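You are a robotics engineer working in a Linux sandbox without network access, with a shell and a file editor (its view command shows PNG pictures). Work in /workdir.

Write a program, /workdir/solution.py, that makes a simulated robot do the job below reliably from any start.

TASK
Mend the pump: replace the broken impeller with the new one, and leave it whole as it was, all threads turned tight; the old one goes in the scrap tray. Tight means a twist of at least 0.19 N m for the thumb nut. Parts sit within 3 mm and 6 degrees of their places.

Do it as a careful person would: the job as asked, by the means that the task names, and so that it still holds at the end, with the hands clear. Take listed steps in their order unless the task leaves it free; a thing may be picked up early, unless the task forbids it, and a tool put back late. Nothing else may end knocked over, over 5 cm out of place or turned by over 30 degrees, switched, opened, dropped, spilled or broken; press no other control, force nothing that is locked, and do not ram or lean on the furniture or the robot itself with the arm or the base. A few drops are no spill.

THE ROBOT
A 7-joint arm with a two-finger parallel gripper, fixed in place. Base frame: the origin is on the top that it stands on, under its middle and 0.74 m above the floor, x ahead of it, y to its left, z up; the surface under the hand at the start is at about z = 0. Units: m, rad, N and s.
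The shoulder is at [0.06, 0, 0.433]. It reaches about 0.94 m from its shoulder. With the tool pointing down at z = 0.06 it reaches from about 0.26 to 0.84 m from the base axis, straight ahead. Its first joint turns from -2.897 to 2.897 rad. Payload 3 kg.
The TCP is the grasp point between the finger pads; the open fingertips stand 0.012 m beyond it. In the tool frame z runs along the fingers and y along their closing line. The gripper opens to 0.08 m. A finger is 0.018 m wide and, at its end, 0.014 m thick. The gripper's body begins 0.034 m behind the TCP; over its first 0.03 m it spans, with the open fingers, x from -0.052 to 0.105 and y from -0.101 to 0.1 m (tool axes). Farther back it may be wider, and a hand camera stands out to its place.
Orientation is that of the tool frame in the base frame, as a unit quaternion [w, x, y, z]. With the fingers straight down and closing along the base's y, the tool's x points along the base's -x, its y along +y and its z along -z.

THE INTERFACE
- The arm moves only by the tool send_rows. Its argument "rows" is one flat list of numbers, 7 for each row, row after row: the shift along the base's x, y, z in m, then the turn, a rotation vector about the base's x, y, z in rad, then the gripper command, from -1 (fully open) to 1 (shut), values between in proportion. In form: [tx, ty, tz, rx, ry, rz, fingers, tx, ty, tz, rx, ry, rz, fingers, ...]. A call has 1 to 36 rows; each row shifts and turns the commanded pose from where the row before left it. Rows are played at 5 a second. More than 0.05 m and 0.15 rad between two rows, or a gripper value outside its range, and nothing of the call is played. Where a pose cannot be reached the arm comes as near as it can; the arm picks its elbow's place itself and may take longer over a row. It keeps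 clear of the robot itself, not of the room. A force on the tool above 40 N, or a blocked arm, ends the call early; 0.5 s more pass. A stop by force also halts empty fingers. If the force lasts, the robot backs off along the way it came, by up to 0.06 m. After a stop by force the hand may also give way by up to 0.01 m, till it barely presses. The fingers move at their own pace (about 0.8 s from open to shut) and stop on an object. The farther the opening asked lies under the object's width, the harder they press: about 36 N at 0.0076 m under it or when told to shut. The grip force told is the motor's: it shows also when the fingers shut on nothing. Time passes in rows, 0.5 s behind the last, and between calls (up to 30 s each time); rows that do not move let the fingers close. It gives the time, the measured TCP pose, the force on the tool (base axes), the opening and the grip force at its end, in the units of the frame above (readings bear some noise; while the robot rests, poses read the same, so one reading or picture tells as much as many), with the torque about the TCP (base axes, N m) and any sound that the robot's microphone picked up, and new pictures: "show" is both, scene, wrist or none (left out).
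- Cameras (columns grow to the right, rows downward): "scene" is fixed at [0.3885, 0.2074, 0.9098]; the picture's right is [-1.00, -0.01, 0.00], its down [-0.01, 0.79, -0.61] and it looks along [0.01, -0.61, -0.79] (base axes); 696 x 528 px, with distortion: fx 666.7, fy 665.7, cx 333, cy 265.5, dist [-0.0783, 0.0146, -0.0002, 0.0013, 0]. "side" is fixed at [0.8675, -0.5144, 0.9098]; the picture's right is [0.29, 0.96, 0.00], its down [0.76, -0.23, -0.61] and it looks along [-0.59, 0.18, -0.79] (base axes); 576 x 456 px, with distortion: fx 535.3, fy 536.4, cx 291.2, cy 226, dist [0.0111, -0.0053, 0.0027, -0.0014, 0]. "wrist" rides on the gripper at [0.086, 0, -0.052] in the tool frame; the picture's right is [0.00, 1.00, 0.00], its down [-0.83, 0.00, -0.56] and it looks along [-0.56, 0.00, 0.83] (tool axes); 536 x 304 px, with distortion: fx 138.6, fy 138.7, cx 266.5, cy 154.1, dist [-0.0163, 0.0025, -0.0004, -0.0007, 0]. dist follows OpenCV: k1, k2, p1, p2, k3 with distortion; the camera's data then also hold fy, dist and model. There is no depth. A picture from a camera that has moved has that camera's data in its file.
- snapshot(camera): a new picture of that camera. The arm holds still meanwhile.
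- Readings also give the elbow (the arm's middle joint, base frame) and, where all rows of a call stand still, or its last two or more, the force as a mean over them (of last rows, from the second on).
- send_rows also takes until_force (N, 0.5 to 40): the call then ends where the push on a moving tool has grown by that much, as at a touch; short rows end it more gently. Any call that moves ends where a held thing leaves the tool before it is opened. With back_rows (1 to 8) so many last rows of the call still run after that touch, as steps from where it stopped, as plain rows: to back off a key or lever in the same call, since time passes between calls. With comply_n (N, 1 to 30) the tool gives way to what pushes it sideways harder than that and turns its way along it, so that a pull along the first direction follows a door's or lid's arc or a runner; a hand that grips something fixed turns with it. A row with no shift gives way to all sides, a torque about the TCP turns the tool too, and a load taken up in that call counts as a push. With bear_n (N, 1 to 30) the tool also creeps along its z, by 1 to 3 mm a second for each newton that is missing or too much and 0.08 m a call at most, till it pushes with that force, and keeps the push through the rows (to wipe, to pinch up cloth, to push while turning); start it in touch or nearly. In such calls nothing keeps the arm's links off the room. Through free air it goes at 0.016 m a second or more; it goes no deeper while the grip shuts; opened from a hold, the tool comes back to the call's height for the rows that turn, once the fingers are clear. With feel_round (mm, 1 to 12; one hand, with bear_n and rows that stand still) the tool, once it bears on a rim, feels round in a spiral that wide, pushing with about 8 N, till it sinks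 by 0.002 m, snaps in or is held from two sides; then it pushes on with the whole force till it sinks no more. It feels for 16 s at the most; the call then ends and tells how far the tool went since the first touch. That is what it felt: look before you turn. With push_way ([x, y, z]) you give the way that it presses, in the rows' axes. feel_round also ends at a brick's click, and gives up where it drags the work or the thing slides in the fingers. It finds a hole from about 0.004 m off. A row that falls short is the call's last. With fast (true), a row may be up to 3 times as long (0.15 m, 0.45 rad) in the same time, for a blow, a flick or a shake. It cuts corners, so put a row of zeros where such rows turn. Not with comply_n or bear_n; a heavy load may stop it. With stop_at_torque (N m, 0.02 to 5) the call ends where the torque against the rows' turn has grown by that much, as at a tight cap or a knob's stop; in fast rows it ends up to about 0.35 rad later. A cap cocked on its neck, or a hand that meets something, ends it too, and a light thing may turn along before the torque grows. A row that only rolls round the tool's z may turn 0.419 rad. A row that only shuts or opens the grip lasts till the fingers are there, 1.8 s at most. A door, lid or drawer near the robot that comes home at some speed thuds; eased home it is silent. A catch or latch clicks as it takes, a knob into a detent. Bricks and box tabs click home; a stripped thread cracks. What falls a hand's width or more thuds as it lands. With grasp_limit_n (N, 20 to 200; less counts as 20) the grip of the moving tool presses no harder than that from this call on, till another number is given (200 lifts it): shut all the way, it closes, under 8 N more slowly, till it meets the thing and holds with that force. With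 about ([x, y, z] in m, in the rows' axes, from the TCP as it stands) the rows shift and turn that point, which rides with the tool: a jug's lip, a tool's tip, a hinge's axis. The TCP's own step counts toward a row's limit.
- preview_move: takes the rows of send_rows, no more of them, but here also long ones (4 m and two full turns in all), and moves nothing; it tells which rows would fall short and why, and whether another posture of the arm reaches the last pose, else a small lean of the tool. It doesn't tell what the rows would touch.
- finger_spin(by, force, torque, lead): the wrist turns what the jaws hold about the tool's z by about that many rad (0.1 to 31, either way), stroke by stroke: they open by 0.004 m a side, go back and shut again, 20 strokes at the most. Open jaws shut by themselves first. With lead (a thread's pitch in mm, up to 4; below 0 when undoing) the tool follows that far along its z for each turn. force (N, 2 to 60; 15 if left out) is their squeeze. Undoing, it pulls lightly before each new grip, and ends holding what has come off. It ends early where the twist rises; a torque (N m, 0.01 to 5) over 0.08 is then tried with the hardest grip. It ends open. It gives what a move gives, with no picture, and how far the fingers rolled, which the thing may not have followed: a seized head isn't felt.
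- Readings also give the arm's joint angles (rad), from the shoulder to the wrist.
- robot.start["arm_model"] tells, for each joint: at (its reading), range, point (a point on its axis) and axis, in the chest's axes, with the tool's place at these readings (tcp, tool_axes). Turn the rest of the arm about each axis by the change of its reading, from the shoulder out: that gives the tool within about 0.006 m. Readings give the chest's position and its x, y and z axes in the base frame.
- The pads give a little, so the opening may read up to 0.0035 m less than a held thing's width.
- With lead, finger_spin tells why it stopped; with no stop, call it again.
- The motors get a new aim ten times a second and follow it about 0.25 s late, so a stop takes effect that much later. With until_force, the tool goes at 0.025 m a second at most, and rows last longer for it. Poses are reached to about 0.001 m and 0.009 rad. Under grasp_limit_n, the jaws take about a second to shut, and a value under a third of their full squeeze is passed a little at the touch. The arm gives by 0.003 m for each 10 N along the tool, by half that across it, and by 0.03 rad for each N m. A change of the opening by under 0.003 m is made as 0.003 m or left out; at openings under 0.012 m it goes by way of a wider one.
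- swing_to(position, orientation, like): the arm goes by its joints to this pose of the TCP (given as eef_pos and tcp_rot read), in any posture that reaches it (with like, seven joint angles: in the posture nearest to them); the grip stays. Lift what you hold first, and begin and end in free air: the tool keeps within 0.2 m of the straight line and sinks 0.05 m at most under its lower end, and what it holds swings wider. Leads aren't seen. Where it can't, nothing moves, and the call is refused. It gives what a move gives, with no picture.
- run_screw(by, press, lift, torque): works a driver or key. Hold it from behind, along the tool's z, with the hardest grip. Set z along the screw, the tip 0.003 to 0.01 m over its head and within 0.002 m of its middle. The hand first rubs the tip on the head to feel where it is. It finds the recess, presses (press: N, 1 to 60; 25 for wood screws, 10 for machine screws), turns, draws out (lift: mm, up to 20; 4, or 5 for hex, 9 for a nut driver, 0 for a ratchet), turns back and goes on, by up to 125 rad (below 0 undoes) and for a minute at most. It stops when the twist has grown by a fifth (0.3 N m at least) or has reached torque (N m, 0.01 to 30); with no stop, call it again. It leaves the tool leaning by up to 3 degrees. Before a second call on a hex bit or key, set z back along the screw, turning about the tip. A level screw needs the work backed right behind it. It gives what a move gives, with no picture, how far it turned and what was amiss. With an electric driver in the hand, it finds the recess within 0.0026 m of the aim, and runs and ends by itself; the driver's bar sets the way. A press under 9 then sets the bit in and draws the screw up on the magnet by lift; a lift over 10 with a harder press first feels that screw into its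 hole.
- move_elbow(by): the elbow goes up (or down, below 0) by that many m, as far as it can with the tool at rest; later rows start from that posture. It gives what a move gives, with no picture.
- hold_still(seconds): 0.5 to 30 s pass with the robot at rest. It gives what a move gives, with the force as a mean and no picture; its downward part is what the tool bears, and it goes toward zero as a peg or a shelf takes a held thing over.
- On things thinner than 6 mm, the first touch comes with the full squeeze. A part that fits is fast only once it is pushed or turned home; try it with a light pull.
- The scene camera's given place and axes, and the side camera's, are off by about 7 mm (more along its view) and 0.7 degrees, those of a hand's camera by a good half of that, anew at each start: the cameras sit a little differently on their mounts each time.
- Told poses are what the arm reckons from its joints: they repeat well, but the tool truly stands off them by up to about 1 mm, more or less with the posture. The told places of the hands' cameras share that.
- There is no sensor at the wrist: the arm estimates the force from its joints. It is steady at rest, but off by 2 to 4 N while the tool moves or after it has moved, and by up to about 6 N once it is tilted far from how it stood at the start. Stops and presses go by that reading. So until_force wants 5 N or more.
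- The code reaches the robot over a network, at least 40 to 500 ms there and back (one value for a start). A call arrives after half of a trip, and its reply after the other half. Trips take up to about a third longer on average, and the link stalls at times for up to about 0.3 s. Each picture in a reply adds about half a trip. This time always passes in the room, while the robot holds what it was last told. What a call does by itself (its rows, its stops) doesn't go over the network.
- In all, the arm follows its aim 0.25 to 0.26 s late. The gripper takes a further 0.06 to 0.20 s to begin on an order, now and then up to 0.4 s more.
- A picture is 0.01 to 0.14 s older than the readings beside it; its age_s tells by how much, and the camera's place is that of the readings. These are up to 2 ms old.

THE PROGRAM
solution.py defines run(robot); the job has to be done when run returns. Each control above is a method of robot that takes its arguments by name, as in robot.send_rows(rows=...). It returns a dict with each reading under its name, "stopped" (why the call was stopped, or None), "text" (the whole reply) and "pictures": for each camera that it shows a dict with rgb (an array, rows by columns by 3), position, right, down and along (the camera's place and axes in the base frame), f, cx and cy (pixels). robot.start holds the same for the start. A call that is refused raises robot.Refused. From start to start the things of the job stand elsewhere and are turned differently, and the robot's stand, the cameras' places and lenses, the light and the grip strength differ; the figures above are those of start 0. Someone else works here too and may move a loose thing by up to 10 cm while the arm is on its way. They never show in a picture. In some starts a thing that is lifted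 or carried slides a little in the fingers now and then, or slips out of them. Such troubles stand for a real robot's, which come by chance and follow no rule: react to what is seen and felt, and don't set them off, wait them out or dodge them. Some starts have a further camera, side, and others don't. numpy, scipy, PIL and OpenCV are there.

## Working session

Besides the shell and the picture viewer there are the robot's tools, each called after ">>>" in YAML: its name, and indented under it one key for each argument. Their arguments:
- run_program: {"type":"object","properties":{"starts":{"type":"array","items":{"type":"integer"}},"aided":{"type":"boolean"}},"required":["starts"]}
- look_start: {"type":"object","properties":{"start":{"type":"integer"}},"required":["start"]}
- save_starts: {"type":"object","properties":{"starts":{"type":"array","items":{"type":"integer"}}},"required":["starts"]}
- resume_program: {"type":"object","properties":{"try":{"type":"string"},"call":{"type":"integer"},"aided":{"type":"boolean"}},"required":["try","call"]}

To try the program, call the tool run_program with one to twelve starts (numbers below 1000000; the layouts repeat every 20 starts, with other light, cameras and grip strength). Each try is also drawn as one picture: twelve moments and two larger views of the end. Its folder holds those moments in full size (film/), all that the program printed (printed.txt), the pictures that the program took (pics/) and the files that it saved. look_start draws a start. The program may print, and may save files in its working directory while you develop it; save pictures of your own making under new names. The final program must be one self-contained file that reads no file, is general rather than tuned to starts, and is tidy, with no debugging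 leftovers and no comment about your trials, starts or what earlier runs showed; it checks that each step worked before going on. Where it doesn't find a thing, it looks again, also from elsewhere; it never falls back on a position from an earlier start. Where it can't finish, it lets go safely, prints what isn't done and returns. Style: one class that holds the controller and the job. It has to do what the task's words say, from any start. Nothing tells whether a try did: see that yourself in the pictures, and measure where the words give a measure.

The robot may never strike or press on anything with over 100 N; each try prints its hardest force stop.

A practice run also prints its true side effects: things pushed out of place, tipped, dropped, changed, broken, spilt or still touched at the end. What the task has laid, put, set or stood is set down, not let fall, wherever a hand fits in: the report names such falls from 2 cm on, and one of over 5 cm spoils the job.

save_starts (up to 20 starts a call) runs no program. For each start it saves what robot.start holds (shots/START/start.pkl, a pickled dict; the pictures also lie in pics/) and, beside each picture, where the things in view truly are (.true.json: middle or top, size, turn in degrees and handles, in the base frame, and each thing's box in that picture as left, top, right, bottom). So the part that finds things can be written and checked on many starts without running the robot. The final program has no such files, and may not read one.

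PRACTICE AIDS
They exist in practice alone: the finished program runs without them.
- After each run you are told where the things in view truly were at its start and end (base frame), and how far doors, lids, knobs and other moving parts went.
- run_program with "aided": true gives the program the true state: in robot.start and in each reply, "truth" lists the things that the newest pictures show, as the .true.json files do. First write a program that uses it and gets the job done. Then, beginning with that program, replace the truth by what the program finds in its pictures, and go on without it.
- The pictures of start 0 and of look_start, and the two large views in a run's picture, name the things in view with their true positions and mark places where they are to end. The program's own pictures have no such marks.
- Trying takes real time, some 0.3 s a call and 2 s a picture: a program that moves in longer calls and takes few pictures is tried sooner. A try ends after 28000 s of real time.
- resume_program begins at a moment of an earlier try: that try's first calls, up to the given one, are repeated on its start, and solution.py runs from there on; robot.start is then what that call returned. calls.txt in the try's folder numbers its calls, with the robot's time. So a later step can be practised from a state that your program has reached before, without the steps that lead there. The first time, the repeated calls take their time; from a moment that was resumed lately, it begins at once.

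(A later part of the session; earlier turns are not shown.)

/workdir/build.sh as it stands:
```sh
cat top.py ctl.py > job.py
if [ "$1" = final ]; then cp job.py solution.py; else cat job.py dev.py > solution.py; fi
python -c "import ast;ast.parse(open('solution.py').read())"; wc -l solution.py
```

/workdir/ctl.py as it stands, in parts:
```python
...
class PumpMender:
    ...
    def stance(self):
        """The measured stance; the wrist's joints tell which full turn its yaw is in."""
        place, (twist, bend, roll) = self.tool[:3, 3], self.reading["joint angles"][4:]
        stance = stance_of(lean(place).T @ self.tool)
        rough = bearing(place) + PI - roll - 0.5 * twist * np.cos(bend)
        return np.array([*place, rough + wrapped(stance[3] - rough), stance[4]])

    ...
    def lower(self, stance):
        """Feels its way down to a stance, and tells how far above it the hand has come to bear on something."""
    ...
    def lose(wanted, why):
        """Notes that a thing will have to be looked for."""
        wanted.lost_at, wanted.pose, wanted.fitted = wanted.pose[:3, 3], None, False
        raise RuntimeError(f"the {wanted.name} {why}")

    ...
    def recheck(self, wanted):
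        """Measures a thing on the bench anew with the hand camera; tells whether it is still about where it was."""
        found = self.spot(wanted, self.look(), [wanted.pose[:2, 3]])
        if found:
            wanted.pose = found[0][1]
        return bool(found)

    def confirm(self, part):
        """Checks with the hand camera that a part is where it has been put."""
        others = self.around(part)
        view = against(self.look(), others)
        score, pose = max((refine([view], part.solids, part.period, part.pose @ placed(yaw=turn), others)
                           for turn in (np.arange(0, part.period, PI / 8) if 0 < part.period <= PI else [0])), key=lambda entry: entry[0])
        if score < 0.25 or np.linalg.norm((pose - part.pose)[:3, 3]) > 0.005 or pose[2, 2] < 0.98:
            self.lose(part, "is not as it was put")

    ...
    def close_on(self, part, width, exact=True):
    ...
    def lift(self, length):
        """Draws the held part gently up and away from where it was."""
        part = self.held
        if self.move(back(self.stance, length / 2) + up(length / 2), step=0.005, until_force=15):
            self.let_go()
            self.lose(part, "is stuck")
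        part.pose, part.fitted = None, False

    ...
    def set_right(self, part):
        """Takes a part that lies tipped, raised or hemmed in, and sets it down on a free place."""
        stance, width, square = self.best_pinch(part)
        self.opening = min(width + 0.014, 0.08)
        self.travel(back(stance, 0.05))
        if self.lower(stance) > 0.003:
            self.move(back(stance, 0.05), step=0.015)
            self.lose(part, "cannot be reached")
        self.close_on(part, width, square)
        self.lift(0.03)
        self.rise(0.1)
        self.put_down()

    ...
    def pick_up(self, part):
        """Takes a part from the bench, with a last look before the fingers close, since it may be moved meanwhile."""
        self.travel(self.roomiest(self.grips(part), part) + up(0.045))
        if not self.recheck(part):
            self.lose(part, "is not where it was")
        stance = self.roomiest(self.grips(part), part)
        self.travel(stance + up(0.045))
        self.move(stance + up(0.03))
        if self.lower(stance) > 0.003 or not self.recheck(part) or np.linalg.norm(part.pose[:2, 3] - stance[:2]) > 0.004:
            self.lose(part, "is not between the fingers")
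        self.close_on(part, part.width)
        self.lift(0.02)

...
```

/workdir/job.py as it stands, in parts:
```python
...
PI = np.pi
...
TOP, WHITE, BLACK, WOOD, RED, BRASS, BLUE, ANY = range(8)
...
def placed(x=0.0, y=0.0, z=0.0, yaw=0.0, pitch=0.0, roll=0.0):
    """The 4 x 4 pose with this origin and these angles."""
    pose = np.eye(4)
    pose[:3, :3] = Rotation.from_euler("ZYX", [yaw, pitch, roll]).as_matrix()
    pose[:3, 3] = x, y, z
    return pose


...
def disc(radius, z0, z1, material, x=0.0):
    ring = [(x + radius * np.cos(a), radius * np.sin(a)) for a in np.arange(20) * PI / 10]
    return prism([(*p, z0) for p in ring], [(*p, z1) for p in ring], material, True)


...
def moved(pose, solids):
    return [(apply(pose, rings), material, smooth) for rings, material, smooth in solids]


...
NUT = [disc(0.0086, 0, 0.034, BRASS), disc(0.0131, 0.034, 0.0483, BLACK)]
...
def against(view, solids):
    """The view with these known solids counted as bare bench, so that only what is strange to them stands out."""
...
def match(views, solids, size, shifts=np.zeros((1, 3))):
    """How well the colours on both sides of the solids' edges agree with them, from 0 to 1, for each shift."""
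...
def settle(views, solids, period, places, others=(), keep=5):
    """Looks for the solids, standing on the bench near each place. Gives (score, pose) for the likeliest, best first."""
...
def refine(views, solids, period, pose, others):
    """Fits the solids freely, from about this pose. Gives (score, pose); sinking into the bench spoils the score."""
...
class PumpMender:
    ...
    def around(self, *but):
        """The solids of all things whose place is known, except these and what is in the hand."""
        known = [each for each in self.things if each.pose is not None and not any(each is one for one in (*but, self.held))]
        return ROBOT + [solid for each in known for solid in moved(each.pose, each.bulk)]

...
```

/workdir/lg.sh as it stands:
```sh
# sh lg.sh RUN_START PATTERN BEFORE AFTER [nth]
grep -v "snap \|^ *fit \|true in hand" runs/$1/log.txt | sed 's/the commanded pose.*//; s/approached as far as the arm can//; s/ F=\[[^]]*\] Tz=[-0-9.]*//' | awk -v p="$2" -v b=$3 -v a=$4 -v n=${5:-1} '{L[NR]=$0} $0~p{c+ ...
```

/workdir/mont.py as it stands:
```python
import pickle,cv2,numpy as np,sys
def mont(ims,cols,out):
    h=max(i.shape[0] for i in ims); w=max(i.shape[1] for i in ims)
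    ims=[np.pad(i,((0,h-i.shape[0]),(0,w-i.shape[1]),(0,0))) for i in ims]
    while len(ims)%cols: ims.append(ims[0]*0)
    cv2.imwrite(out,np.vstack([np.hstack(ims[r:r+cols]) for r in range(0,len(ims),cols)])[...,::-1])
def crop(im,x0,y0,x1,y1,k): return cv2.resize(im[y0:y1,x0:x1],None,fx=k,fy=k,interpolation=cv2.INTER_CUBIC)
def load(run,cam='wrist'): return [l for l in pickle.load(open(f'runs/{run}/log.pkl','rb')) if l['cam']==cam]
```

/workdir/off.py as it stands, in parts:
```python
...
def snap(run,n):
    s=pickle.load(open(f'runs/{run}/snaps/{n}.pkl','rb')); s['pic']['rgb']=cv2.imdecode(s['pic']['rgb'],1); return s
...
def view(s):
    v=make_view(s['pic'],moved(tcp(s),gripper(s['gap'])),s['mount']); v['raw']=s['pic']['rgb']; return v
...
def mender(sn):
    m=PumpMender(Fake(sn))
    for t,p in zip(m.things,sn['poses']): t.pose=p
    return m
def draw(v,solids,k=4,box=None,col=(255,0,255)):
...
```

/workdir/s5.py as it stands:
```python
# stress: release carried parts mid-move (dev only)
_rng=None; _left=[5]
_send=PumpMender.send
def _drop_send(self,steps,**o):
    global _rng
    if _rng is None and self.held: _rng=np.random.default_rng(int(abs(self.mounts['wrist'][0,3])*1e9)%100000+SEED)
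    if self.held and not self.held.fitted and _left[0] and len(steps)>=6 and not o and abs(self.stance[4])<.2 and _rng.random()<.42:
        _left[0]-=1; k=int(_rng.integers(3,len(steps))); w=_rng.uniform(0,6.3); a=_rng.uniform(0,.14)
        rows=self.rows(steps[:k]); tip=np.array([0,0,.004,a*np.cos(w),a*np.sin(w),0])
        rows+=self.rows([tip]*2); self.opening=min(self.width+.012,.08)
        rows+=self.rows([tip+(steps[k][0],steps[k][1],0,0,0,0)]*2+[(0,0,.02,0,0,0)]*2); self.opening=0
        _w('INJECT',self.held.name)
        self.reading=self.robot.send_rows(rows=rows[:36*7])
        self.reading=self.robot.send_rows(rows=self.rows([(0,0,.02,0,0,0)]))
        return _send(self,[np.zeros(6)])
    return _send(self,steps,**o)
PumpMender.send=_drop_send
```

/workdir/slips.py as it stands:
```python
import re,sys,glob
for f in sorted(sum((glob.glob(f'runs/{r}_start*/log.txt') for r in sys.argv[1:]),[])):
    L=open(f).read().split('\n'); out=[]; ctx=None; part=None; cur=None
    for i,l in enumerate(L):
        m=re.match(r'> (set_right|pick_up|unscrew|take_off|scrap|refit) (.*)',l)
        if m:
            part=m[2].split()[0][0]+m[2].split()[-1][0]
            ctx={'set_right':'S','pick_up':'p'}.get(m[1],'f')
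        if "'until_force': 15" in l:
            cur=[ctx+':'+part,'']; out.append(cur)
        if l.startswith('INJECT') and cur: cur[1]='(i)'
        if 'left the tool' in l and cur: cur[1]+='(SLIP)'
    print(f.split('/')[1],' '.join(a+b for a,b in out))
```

View /workdir/runs/025_start66/film.png

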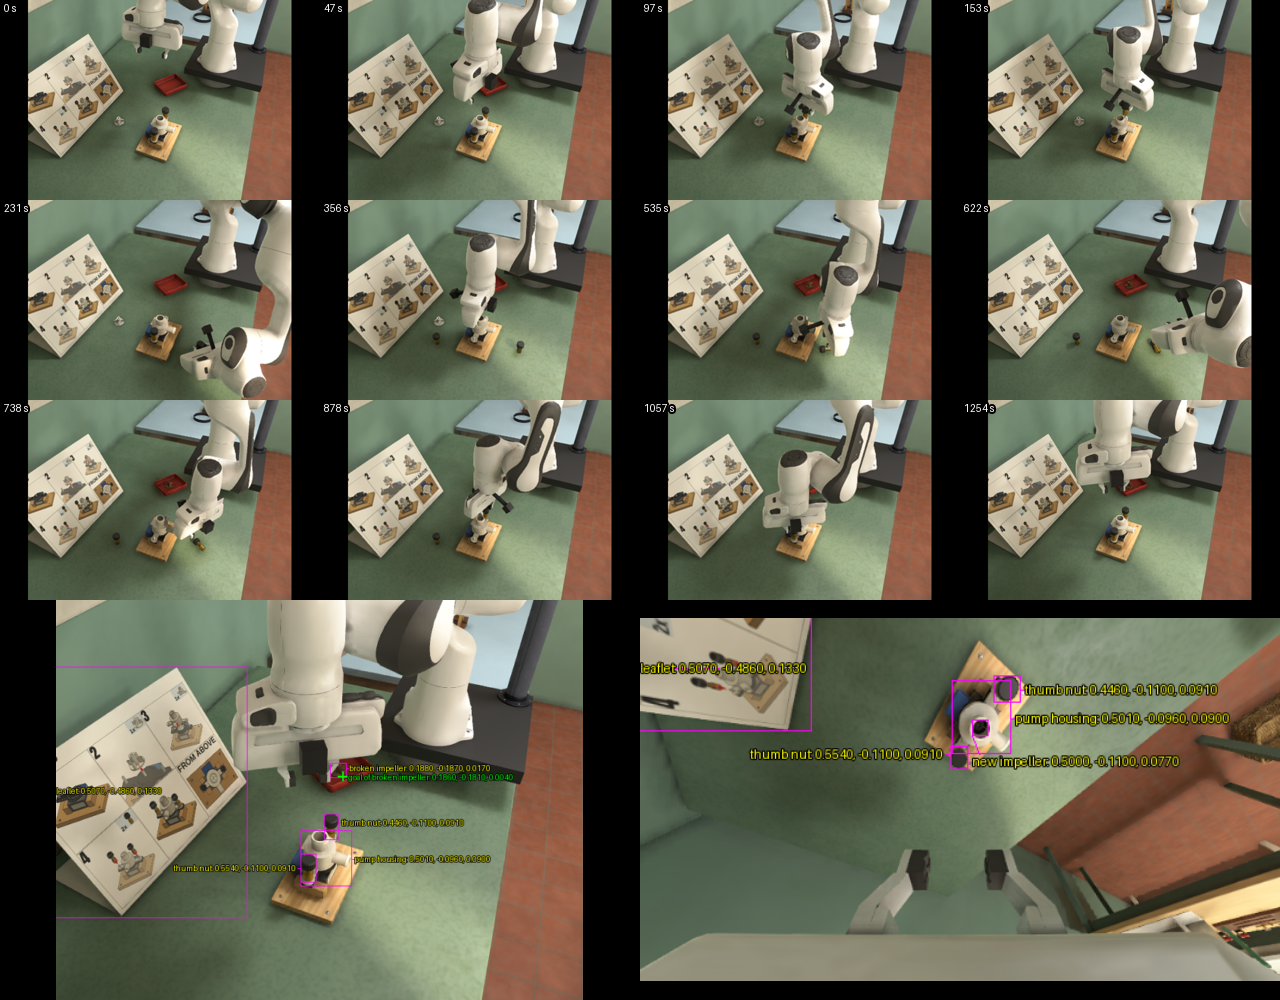

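```bash
cd /workdir; sh lg.sh 025_start60 "not between" 14 0 | cut -c1-200; echo; sh lg.sh 025_start62 "not between" 14 0| cut -c1-200; echo; sh lg.sh 025_start66 "not as it was put" 8 32| cut -c1-200; python moves.py 025_start60 | tail -20
```

```text
#285 send1  t=570.1 p=[0.378, -0.3938, 0.1141] y=223 pi=-0 q=[ 0.2  2.3 -0.2  0.3 -1.5] gap=0.0348 
      = 0.43
#286 send3  t=571.5 p=[0.3793, -0.394, 0.1585] y=223 pi=-0 q=[ 0.2  2.4 -0.2  0.4 -1.5] gap=0.0348 
> confirm thumb nut
      refine 0.63 [ 0.2  0.4 -0.4] (0.3798,-0.3933,0.0656,0.0) tilt 1
> tighten thumb nut
> refit thumb nut
> pick_up thumb nut
#288 send7  t=575.7 p=[0.3985, -0.2422, 0.0935] y=195 pi=0 q=[ 0.   2.6 -0.2  0.1 -0.7] gap=0.049 
      settle 2 ['0.60(0.3978,-0.2419,0.0000,0.0)']
#290 send2  t=577.8 p=[0.3973, -0.242, 0.0935] y=195 pi=0 q=[ 0.   2.6 -0.2  0.1 -0.7] gap=0.049 
#291 send1  t=578.9 p=[0.3978, -0.2422, 0.0776] y=195 pi=0 q=[ 0.   2.6 -0.2  0.  -0.7] gap=0.049 
#292 send10 {'until_force': 6} t=581.7 p=[0.3983, -0.2415, 0.048] y=195 pi=0 q=[-0.   2.5 -0.2 -0.  -0.7] gap=0.049 
      settle 2 ['0.13(0.4113,-0.2364,0.0000,0.0)']
! pick_up thumb nut the thumb nut is not between the fingers

#331 send1  t=659.8 p=[0.2724, -0.4276, 0.114] y=189 pi=0 q=[-0.2  2.4  0.4  0.3 -1.5] gap=0.0347 
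      = 0.52
#332 send3  t=661.2 p=[0.2719, -0.4279, 0.1595] y=189 pi=0 q=[-0.3  2.4  0.3  0.4 -1.5] gap=0.0347 
> confirm thumb nut
      refine 0.62 [ 0.3 -0.1 -0.4] (0.2729,-0.4285,0.0656,0.0) tilt 1
> tighten thumb nut
> refit thumb nut
> pick_up thumb nut
#334 send8  t=665.9 p=[0.367, -0.2455, 0.0924] y=180 pi=-0 q=[-0.   2.6  0.5  0.  -1. ] gap=0.0488 
      settle 2 ['0.54(0.3660,-0.2460,0.0000,0.0)']
#336 send2  t=668.0 p=[0.366, -0.2459, 0.0934] y=180 pi=-0 q=[-0.   2.6  0.5  0.  -1. ] gap=0.0488 
#337 send1  t=669.2 p=[0.3658, -0.2461, 0.0773] y=180 pi=0 q=[-0.   2.6  0.5  0.  -1. ] gap=0.0488 
#338 send10 {'until_force': 6} t=672.0 p=[0.3657, -0.2464, 0.0485] y=180 pi=-0 q=[ 0.   2.6  0.5 -0.1 -1.1] gap=0.0488 
      settle 2 ['0.13(0.3795,-0.2463,0.0000,0.0)']
! pick_up thumb nut the thumb nut is not between the fingers

#425 send1  t=912.5 p=[0.4457, -0.1106, 0.1141] y=257 pi=0 q=[-0.   2.7  0.1  0.1 -1.7] gap=0.0244 
#426 send1  t=913.6 p=[0.4457, -0.1105, 0.1141] y=253 pi=0 q=[-0.   2.7  0.1  0.1 -1.6] gap=0.0244 
> ease thumb nut
#427 send1  t=915.4 p=[0.4457, -0.1105, 0.1141] y=253 pi=-0 q=[-0.   2.7  0.1  0.1 -1.6] gap=0.0346 
      = 0.48
#428 send3  t=916.9 p=[0.4466, -0.1107, 0.159] y=252 pi=0 q=[-0.1  2.7  0.1  0.2 -1.6] gap=0.0346 
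> confirm thumb nut
      refine 0.47 [-2.  -6.9  0.5] (0.4447,-0.1174,0.0665,0.0) tilt 10
! confirm thumb nut the thumb nut is not as it was put
! tighten thumb nut the thumb nut is not as it was put
> back_off 
#430 send1  t=918.9 p=[0.4467, -0.1107, 0.1588] y=252 pi=-0 q=[-0.1  2.7  0.1  0.2 -1.6] gap=0.0346 
> tighten thumb nut
> refit thumb nut
> hunt thumb nut
#431 send3  t=920.4 p=[0.4466, -0.1108, 0.2004] y=252 pi=-0 q=[-0.1  2.7  0.   0.3 -1.6] gap=0.0346 
      clumps [(0.17, [0.442, -0.11, 0.084]), (0.14, [0.557, -0.12, 0.036]), (0.13, [0.572, -0.25, 0.012])]
> examine thumb nut
#435 send26  t=930.3 p=[0.4425, -0.1106, 0.1476] y=90 pi=0 q=[-0.2  2.7  0.3  0.2  1.1] gap=0.0796 
#437 send19  t=936.1 p=[0.442, -0.1104, 0.1482] y=210 pi=0 q=[ 0.2  2.7 -0.2  0.2 -0.6] gap=0.0796 
#439 send19  t=941.8 p=[0.4421, -0.1101, 0.148] y=330 pi=0 q=[ 0.5  2.7 -0.7  0.3 -2.4] gap=0.0796 
      clumps [(0.16, [0.442, -0.115, 0.072]), (0.11, [0.452, -0.125, 0.024]), (0.08, [0.487, -0.17, 0.084])]
      tumbled 0.58 (0.4469,-0.1109,0.0657,-22.3) tilt 1
      truth [('thumb nut', [0.58, -0.251, 0.025], 0), ('thumb nut', [0.446, -0.11, 0.091], 0)]
#441 send18  t=951.9 p=[0.4468, -0.1105, 0.159] y=217 pi=-0 q=[ 0.2  2.7 -0.2  0.2 -0.8] gap=0.0395 
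#442 send1  t=953.0 p=[0.4472, -0.111, 0.1447] y=218 pi=0 q=[ 0.2  2.7 -0.3  0.2 -0.7] gap=0.0395 
#443 send11 {'until_force': 6} t=956.0 p=[0.447, -0.1106, 0.1132] y=218 pi=0 q=[ 0.1  2.6 -0.4  0.1 -0.7] gap=0.0395 
> screw_down thumb nut
#444 send1  t=957.1 p=[0.447, -0.1108, 0.1142] y=218 pi=-0 q=[ 0.1  2.6 -0.4  0.1 -0.7] gap=0.0395 
#445 send1  t=958.5 p=[0.446, -0.1097, 0.1141] y=218 pi=-0 q=[ 0.1  2.7 -0.4  0.1 -0.7] gap=0.025 
#446 send4  t=960.2 p=[0.4463, -0.1108, 0.1142] y=126 pi=-0 q=[-0.1  2.7  0.3  0.1  0.4] gap=0.025 
#447 send1  t=961.3 p=[0.4463, -0.111, 0.1142] y=121 pi=-0 q=[-0.1  2.7  0.3  0.1  0.5] gap=0.025 
#448 send1  t=962.5 p=[0.4459, -0.1104, 0.1142] y=116 pi=-0 q=[-0.1  2.7  0.3  0.1  0.6] gap=0.0247 
#449 send1  t=963.6 p=[0.4459, -0.1105, 0.1142] y=111 pi=-0 q=[-0.1  2.7  0.4  0.1  0.6] gap=0.0244 
#450 send1  t=964.7 p=[0.446, -0.111, 0.1142] y=106 pi=-0 q=[-0.1  2.6  0.4  0.1  0.7] gap=0.0244 
#451 send1  t=965.8 p=[0.4459, -0.1112, 0.1141] y=101 pi=-0 q=[-0.1  2.6  0.4  0.1  0.8] gap=0.0247 
#452 send1  t=966.8 p=[0.4458, -0.1109, 0.1141] y=96 pi=-0 q=[-0.1  2.6  0.5  0.1  0.8] gap=0.025 
> ease thumb nut
#453 send1  t=968.6 p=[0.4458, -0.1109, 0.1141] y=96 pi=-0 q=[-0.1  2.6  0.5  0.1  0.8] gap=0.0348 
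      = 0.37
#454 send11  t=971.7 p=[0.4465, -0.1103, 0.1145] y=354 pi=-0 q=[ 0.5  2.6 -1.   0.3 -2.6] gap=0.0348 
== 025_start60 drops at [141]
```

```bash
cd /workdir; for s in 60 62; do sh lg.sh 025_start$s "not between" 0 30 | grep -v "^#" | cut -c1-200; done; python slips.py 025
```

```text
! pick_up thumb nut the thumb nut is not between the fingers
! refit thumb nut the thumb nut is not between the fingers
! tighten thumb nut the thumb nut is not between the fingers
> back_off 
> tighten thumb nut
> refit thumb nut
> hunt thumb nut
      clumps [(0.3, [0.393, -0.242, 0.012]), (0.17, [0.363, -0.412, 0.024]), (0.13, [0.443, -0.482, 0.024])]
> examine thumb nut
      clumps [(0.35, [0.398, -0.242, 0.012]), (0.09, [0.413, -0.287, 0.06]), (0.08, [0.333, -0.302, 0.084])]
      tumbled 0.58 (0.3980,-0.2419,0.0000,7.4) tilt 0
      truth [('thumb nut', [0.397, -0.241, 0.025], 0), ('thumb nut', [0.379, -0.393, 0.091], 0)]
> pick_up thumb nut
      settle 2 ['0.58(0.3975,-0.2421,0.0000,0.0)']
      settle 2 ['0.36(0.3975,-0.2421,0.0000,0.0)']
> slide_on thumb nut
> feel_in_hand 
! pick_up thumb nut the thumb nut is not between the fingers
! refit thumb nut the thumb nut is not between the fingers
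! tighten thumb nut the thumb nut is not between the fingers
> back_off 
> tighten thumb nut
> refit thumb nut
> hunt thumb nut
      clumps [(0.25, [0.361, -0.246, 0.012]), (0.16, [0.416, -0.241, 0.06]), (0.15, [0.451, -0.241, 0.096])]
> examine thumb nut
      clumps [(0.33, [0.366, -0.246, 0.012]), (0.08, [0.316, -0.266, 0.084]), (0.08, [0.346, -0.241, 0.096])]
      tumbled 0.58 (0.3662,-0.2456,-0.0001,-52.6) tilt 0
      truth [('thumb nut', [0.366, -0.246, 0.025], 0), ('thumb nut', [0.273, -0.428, 0.091], 0)]
> pick_up thumb nut
      settle 2 ['0.52(0.3659,-0.2459,0.0000,0.0)']
      settle 2 ['0.35(0.3659,-0.2458,0.0000,0.0)']
> slide_on thumb nut
> feel_in_hand 
025_start60 f:tn f:tn f:hh(SLIP) f:hh f:bi p:ni p:hh p:tn p:tn
025_start61 f:tn f:tn f:hh f:bi p:ni p:hh p:tn p:tn
025_start62 f:tn f:tn(SLIP) S:tn(SLIP) S:tn f:hh f:bi p:ni p:hh p:tn p:tn
025_start63 f:tn f:tn f:hh f:bi p:ni p:hh p:tn p:tn
025_start64 f:tn f:tn f:hh f:bi p:ni p:hh p:tn p:tn
025_start65 f:tn f:tn f:hh f:bi p:ni(SLIP) S:ni p:ni p:hh p:tn p:tn
025_start66 f:tn(SLIP) S:tn f:tn f:hh f:bi p:ni p:hh p:tn(SLIP) S:tn(SLIP) S:tn S:tn S:tn p:tn p:tn(SLIP) p:tn
025_start67 f:tn f:tn f:hh f:bi p:ni p:hh p:tn p:tn
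025_start68 f:tn f:tn f:hh f:bi p:ni p:hh p:tn p:tn
025_start69 f:tn f:tn f:hh f:bi p:ni p:hh p:tn p:tn
025_start70 f:tn f:tn f:hh f:bi p:ni p:hh p:tn p:tn
025_start71 f:tn f:tn f:hh f:bi p:ni p:hh p:tn p:tn
```

```bash
cd /workdir; cat > t19.py <<'E'
from off import *
import glob,re
L=[]
for f in sorted(glob.glob('runs/025*/log.txt')):
    ls=open(f).read().split('\n')
    for i,l in enumerate(ls):
        if l.startswith('> pick_up'):
            sn=[(j,int(re.match(r'#(\d+)',ls[j])[1])) for j in range(i,min(i+25,len(ls))) if 'snap wrist' in ls[j] and ls[j+1].strip().startswith('settle')]
            stop=next((j for j in range(i+1,i+40) if ls[j].startswith(('>','!'))),i+40)
            sn=[s for s in sn if s[0]<stop]
            if len(sn)==2: L.append((f[5:-8],l[10:],sn[1][1],ls[sn[0][0]+1].split("'")[1][:4],ls[sn[1][0]+1].split("'")[1][:4]))
if __name__=='__main__':
    for n in ('thumb nut','housing','new impeller'): print(n,[(l[3],l[4]) for l in L if l[1]==n])
    ims=[]
    for r,n in (('025_start60',293),('025_start62',339)):
        s=snap(r,n); v=view(s); ims.append(cv2.resize(draw(v,moved(s['poses'][4],NUT),4,box=60),(960,480)))
    mont(ims,1,'v/a.png')
E
python t19.py
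```

```text
thumb nut [('0.59', '0.34'), ('0.60', '0.13'), ('0.58', '0.36'), ('0.63', '0.50'), ('0.63', '0.50'), ('0.65', '0.53'), ('0.54', '0.13'), ('0.52', '0.35'), ('0.65', '0.55'), ('0.59', '0.48'), ('0.51', '0.50'), ('0.50', '0.46'), ('0.64', '0.61'), ('0.61', '0.48'), ('0.63', '0.49'), ('0.59', '0.49'), ('0.66', '0.58'), ('0.67', '0.62'), ('0.56', '0.52'), ('0.58', '0.54'), ('0.61', '0.52'), ('0.60', '0.52'), ('0.57', '0.39'), ('0.62', '0.50'), ('0.59', '0.55'), ('0.61', '0.47'), ('0.53', '0.43'), ('0.55', '0.41')]
housing [('0.57', '0.47'), ('0.61', '0.50'), ('0.57', '0.44'), ('0.56', '0.51'), ('0.46', '0.39'), ('0.47', '0.44'), ('0.60', '0.53'), ('0.47', '0.39'), ('0.52', '0.43'), ('0.58', '0.49'), ('0.55', '0.51'), ('0.48', '0.37')]
new impeller [('0.49', '0.41'), ('0.59', '0.47'), ('0.56', '0.48'), ('0.57', '0.51'), ('0.49', '0.41'), ('0.60', '0.50'), ('0.58', '0.43'), ('0.65', '0.56'), ('0.45', '0.26'), ('0.46', '0.38'), ('0.56', '0.48'), ('0.52', '0.46'), ('0.62', '0.47'), ('0.54', '0.48')]
```

View /workdir/v/a.png

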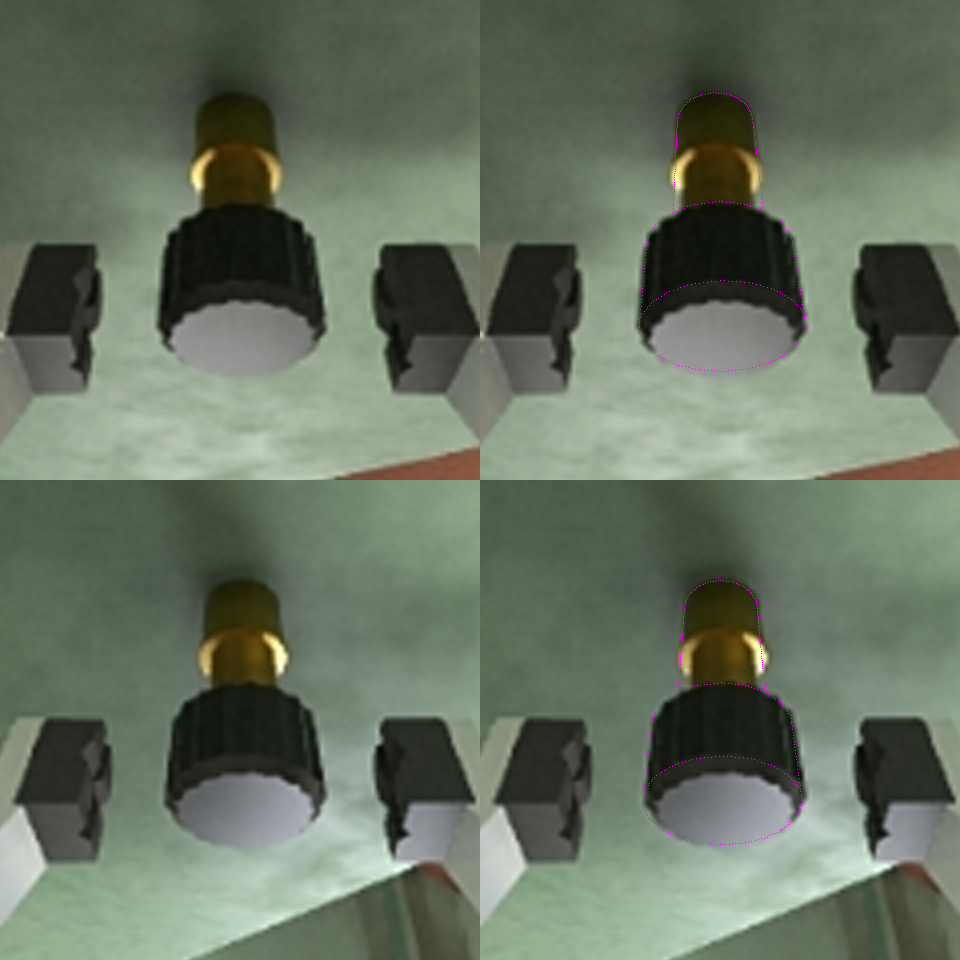

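```bash
cd /workdir; cat > t20.py <<'E'
from t19 import *
from multiprocessing import Pool
cv2.setNumThreads(1)
V={'old':NUT,'cap':NUT+[disc(0.0112,0.048,0.0486,ANY)],
   'cham':[NUT[0],disc(0.0131,0.034,0.0475,BLACK),disc(0.0112,0.047,0.0495,ANY)],
   'cham2':[disc(0.0086,0,0.017,BRASS),disc(0.007,0.017,0.034,BRASS),disc(0.0131,0.034,0.0475,BLACK),disc(0.0112,0.047,0.0495,ANY)]}
def one(l):
    s=snap(l[0],l[2]); v=view(s); m=mender(s)
    part=min([t for t in m.nuts if t.pose is not None],key=lambda t:np.linalg.norm(t.pose[:3,3]-s['p']))
    o=m.around(part); out=f'{l[0]} {l[2]}'
    for k,sol in V.items():
        sc,P=settle([v],sol,0,[part.pose[:2,3]],o)[0]; sc2,P2=refine([against(v,o)],sol,0,part.pose,o)
        out+=f' | {k} {sc:.2f} {np.linalg.norm((P-part.pose)[:3,3])*1e3:4.1f} r {sc2:.2f} {np.linalg.norm((P2-part.pose)[:3,3])*1e3:3.1f}'
    return out
if __name__=='__main__':
    with Pool(2) as p:
        for r in p.imap(one,[l for l in L if l[1]=='thumb nut']): print(r)
E
python t20.py
```

```text
025_start60 223 | old 0.34  0.3 r 0.36 1.2 | cap 0.11 14.0 r 0.26 1.4 | cham 0.14 13.9 r 0.36 1.6 | cham2 0.31  0.6 r 0.38 1.7
025_start60 293 | old 0.13 14.5 r 0.35 1.0 | cap 0.11 14.6 r 0.26 1.0 | cham 0.16  6.7 r 0.33 1.8 | cham2 0.20  6.5 r 0.38 2.0
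025_start60 312 | old 0.36  0.1 r 0.37 0.8 | cap 0.13 14.5 r 0.28 0.9 | cham 0.18  6.3 r 0.37 1.6 | cham2 0.19  6.4 r 0.39 1.7
025_start61 206 | old 0.50  0.4 r 0.52 1.4 | cap 0.24  4.1 r 0.38 1.8 | cham 0.22  5.9 r 0.48 1.9 | cham2 0.41  0.4 r 0.48 2.1
025_start61 281 | old 0.50  0.4 r 0.52 1.3 | cap 0.39  0.3 r 0.42 2.0 | cham 0.46  0.4 r 0.54 1.9 | cham2 0.46  0.4 r 0.54 2.0
025_start62 265 | old 0.53  0.2 r 0.56 1.2 | cap 0.14 13.9 r 0.38 1.7 | cham 0.15 13.2 r 0.48 1.7 | cham2 0.40  0.6 r 0.47 1.8
025_start62 339 | old 0.13 13.5 r 0.37 1.0 | cap 0.15  8.2 r 0.30 2.4 | cham 0.19  5.8 r 0.36 1.7 | cham2 0.19  5.7 r 0.37 1.9
025_start62 358 | old 0.35  0.1 r 0.37 1.1 | cap 0.12 14.3 r 0.27 1.3 | cham 0.20  6.1 r 0.36 1.8 | cham2 0.20  6.1 r 0.37 1.9
025_start63 207 | old 0.55  0.6 r 0.56 0.7 | cap 0.16 14.5 r 0.40 1.5 | cham 0.18 14.7 r 0.51 1.4 | cham2 0.23  6.3 r 0.52 1.4
025_start63 292 | old 0.48  0.4 r 0.50 1.1 | cap 0.21  3.5 r 0.32 1.5 | cham 0.23  5.6 r 0.40 1.8 | cham2 0.36  0.3 r 0.41 1.9
025_start64 222 | old 0.50  0.2 r 0.50 0.6 | cap 0.15 11.8 r 0.36 0.5 | cham 0.17 12.4 r 0.45 0.7 | cham2 0.43  0.7 r 0.44 0.4
025_start64 302 | old 0.46  0.2 r 0.48 0.6 | cap 0.16  9.4 r 0.35 0.3 | cham 0.17 10.8 r 0.43 0.2 | cham2 0.43  0.0 r 0.43 0.2
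025_start65 273 | old 0.61  0.3 r 0.61 0.5 | cap 0.44  0.4 r 0.46 0.8 | cham 0.52  0.9 r 0.59 1.1 | cham2 0.52  0.9 r 0.56 1.2
025_start65 351 | old 0.48  0.3 r 0.51 0.5 | cap 0.17  8.8 r 0.35 1.1 | cham 0.19  8.0 r 0.40 1.0 | cham2 0.33  0.7 r 0.39 1.1
025_start66 235 | old 0.49  0.2 r 0.50 0.9 | cap 0.37  0.3 r 0.42 2.1 | cham 0.44  0.6 r 0.49 1.4 | cham2 0.45  0.6 r 0.50 1.5
025_start66 353 | old 0.49  0.6 r 0.50 0.6 | cap 0.37  0.8 r 0.42 2.0 | cham 0.24  6.3 r 0.49 1.2 | cham2 0.44  1.1 r 0.49 1.4
025_start66 466 | old 0.58  0.1 r 0.58 0.7 | cap 0.24  2.6 r 0.41 1.2 | cham 0.22  5.3 r 0.49 1.5 | cham2 0.42  0.4 r 0.47 1.5
025_start66 488 | old 0.62  0.3 r 0.63 0.7 | cap 0.46  0.3 r 0.48 1.2 | cham 0.51  0.8 r 0.56 1.1 | cham2 0.49  0.8 r 0.53 1.3
025_start67 226 | old 0.52  0.3 r 0.52 0.3 | cap 0.30  2.1 r 0.39 1.7 | cham 0.16  9.2 r 0.47 0.7 | cham2 0.45  0.6 r 0.48 0.8
025_start67 302 | old 0.54  0.1 r 0.54 0.4 | cap 0.41  0.1 r 0.43 1.0 | cham 0.50  0.5 r 0.52 0.7 | cham2 0.47  0.5 r 0.49 0.8
025_start68 207 | old 0.52  0.2 r 0.53 0.5 | cap 0.13  9.7 r 0.38 1.3 | cham 0.13 11.0 r 0.44 1.1 | cham2 0.39  0.1 r 0.41 1.2
025_start68 286 | old 0.52  0.3 r 0.52 0.4 | cap 0.13 19.1 r 0.30 1.0 | cham 0.16 13.3 r 0.37 1.1 | cham2 0.18  3.4 r 0.37 1.1
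025_start69 207 | old 0.39  0.4 r 0.40 1.1 | cap 0.31  0.5 r 0.34 1.4 | cham 0.21  6.0 r 0.41 1.8 | cham2 0.36  0.8 r 0.42 2.0
025_start69 280 | old 0.50  0.2 r 0.53 1.1 | cap 0.16 11.9 r 0.34 1.9 | cham 0.17 13.2 r 0.44 1.9 | cham2 0.37  0.9 r 0.45 1.9
025_start70 207 | old 0.55  0.2 r 0.55 0.7 | cap 0.15 14.2 r 0.38 1.2 | cham 0.16 14.4 r 0.49 1.2 | cham2 0.44  0.9 r 0.51 1.4
025_start70 280 | old 0.47  0.2 r 0.49 1.0 | cap 0.15 14.5 r 0.32 1.5 | cham 0.15 14.4 r 0.39 1.6 | cham2 0.19  5.0 r 0.40 1.6
025_start71 222 | old 0.43  0.2 r 0.43 0.6 | cap 0.38  0.2 r 0.41 1.8 | cham 0.46  0.3 r 0.51 1.2 | cham2 0.46  0.4 r 0.48 1.1
025_start71 296 | old 0.41  0.1 r 0.41 0.3 | cap 0.34  0.2 r 0.37 1.6 | cham 0.43  0.7 r 0.46 1.0 | cham2 0.43  0.7 r 0.46 0.9
```

```bash
cd /workdir; cat > t20.py <<'E'
from t19 import *
from multiprocessing import Pool
cv2.setNumThreads(1)
def one(l):
    s=snap(l[0],l[2]); v=view(s); m=mender(s)
    part=m.housing if l[1]=='housing' else m.new
    o=m.around(part); v=against(v,o)
    sc,P=max((refine([v],part.solids,part.period,part.pose@placed(yaw=t),o) for t in (np.arange(0,part.period,PI/8) if part.period<=PI else [0])),key=lambda e:e[0])
    tr=[t['centre'] for t in s['truth'] if t['name'].endswith(l[1])]
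    return f'{l} r {sc:.2f} {np.linalg.norm((P-part.pose)[:3,3])*1e3:3.1f} {P[2,2]:.3f} {part.pose[:2,3].round(3)} {tr}'
if __name__=='__main__':
    with Pool(2) as p:
        for r in p.imap(one,[l for l in L if l[1]!='thumb nut']): print(r)
E
python t20.py
```

```text
('025_start60', 'new impeller', 191, '0.49', '0.41') r 0.44 1.5 1.000 [ 0.48  -0.314] [[0.48, -0.314, 0.013]]
('025_start60', 'housing', 207, '0.57', '0.47') r 0.47 0.5 1.000 [ 0.501 -0.189] [[0.512, -0.181, 0.03]]
('025_start61', 'new impeller', 173, '0.59', '0.47') r 0.51 1.5 1.000 [0.387 0.312] [[0.387, 0.311, 0.013]]
('025_start61', 'housing', 190, '0.61', '0.50') r 0.51 0.2 1.000 [0.254 0.266] [[0.257, 0.278, 0.03]]
('025_start62', 'new impeller', 233, '0.56', '0.48') r 0.49 0.9 1.000 [ 0.217 -0.317] [[0.217, -0.316, 0.013]]
('025_start62', 'housing', 249, '0.57', '0.44') r 0.45 0.2 1.000 [ 0.12  -0.387] [[0.132, -0.394, 0.03]]
('025_start63', 'new impeller', 174, '0.57', '0.51') r 0.53 1.0 1.000 [0.189 0.412] [[0.189, 0.413, 0.013]]
('025_start63', 'housing', 191, '0.56', '0.51') r 0.52 0.2 1.000 [0.075 0.513] [[0.065, 0.522, 0.03]]
('025_start64', 'new impeller', 190, '0.49', '0.41') r 0.41 0.2 1.000 [0.388 0.112] [[0.389, 0.112, 0.013]]
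('025_start64', 'housing', 206, '0.46', '0.39') r 0.39 0.1 1.000 [0.34  0.247] [[0.34, 0.26, 0.03]]
('025_start65', 'new impeller', 176, '0.60', '0.50') r 0.51 0.8 1.000 [ 0.345 -0.33 ] [[0.345, -0.329, 0.013]]
('025_start65', 'new impeller', 234, '0.58', '0.43') r 0.45 1.0 1.000 [ 0.321 -0.344] [[0.32, -0.343, 0.013]]
('025_start65', 'housing', 250, '0.47', '0.44') r 0.46 0.4 1.000 [ 0.481 -0.319] [[0.494, -0.314, 0.03]]
('025_start66', 'new impeller', 203, '0.65', '0.56') r 0.57 0.6 1.000 [ 0.485 -0.298] [[0.484, -0.298, 0.013]]
('025_start66', 'housing', 219, '0.60', '0.53') r 0.53 0.5 1.000 [0.632 0.07 ] [[0.638, 0.083, 0.03]]
('025_start67', 'new impeller', 174, '0.45', '0.26') r 0.34 1.9 1.000 [ 0.553 -0.227] [[0.553, -0.227, 0.013]]
('025_start67', 'new impeller', 194, '0.46', '0.38') r 0.42 1.3 1.000 [ 0.553 -0.227] [[0.553, -0.227, 0.013]]
('025_start67', 'housing', 210, '0.47', '0.39') r 0.39 0.4 1.000 [0.631 0.069] [[0.638, 0.082, 0.03]]
('025_start68', 'new impeller', 175, '0.56', '0.48') r 0.49 0.6 1.000 [ 0.336 -0.325] [[0.335, -0.324, 0.013]]
('025_start68', 'housing', 191, '0.52', '0.43') r 0.44 0.3 1.000 [ 0.343 -0.187] [[0.356, -0.182, 0.03]]
('025_start69', 'new impeller', 173, '0.52', '0.46') r 0.48 0.7 1.000 [ 0.304 -0.535] [[0.302, -0.535, 0.013]]
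('025_start69', 'housing', 190, '0.58', '0.49') r 0.49 0.5 1.000 [ 0.395 -0.226] [[0.408, -0.224, 0.03]]
('025_start70', 'new impeller', 175, '0.62', '0.47') r 0.50 1.1 1.000 [ 0.234 -0.38 ] [[0.235, -0.379, 0.013]]
('025_start70', 'housing', 191, '0.55', '0.51') r 0.51 0.2 1.000 [ 0.462 -0.208] [[0.473, -0.198, 0.03]]
('025_start71', 'new impeller', 190, '0.54', '0.48') r 0.50 1.0 1.000 [ 0.322 -0.24 ] [[0.322, -0.239, 0.013]]
('025_start71', 'housing', 206, '0.48', '0.37') r 0.38 0.3 1.000 [ 0.583 -0.398] [[0.597, -0.394, 0.03]]
```

```bash
cd /workdir; python - <<'E'
s=open('ctl.py').read()
s=s.replace('''        if self.lower(stance) > 0.003 or not self.recheck(part) or np.linalg.norm(part.pose[:2, 3] - stance[:2]) > 0.004:
            self.lose(part, "is not between the fingers")
        self.close_on(part, part.width)
        self.lift(0.02)''','''        if self.lower(stance) > 0.003:
            self.lose(part, "cannot be reached")
        self.confirm(part)
        self.close_on(part, part.width)
        self.lift(0.02)''')
s=s.replace('"""Checks with the hand camera that a part is where it has been put."""','"""Checks with the hand camera that a part stands upright where it is thought to be."""')
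s=s.replace('"is not as it was put"','"is not where it should be"')
open('ctl.py','w').write(s)
E
sh build.sh; echo "SEED=0" >> solution.py; cat s5.py >> solution.py
```

```text
1295 solution.py
```

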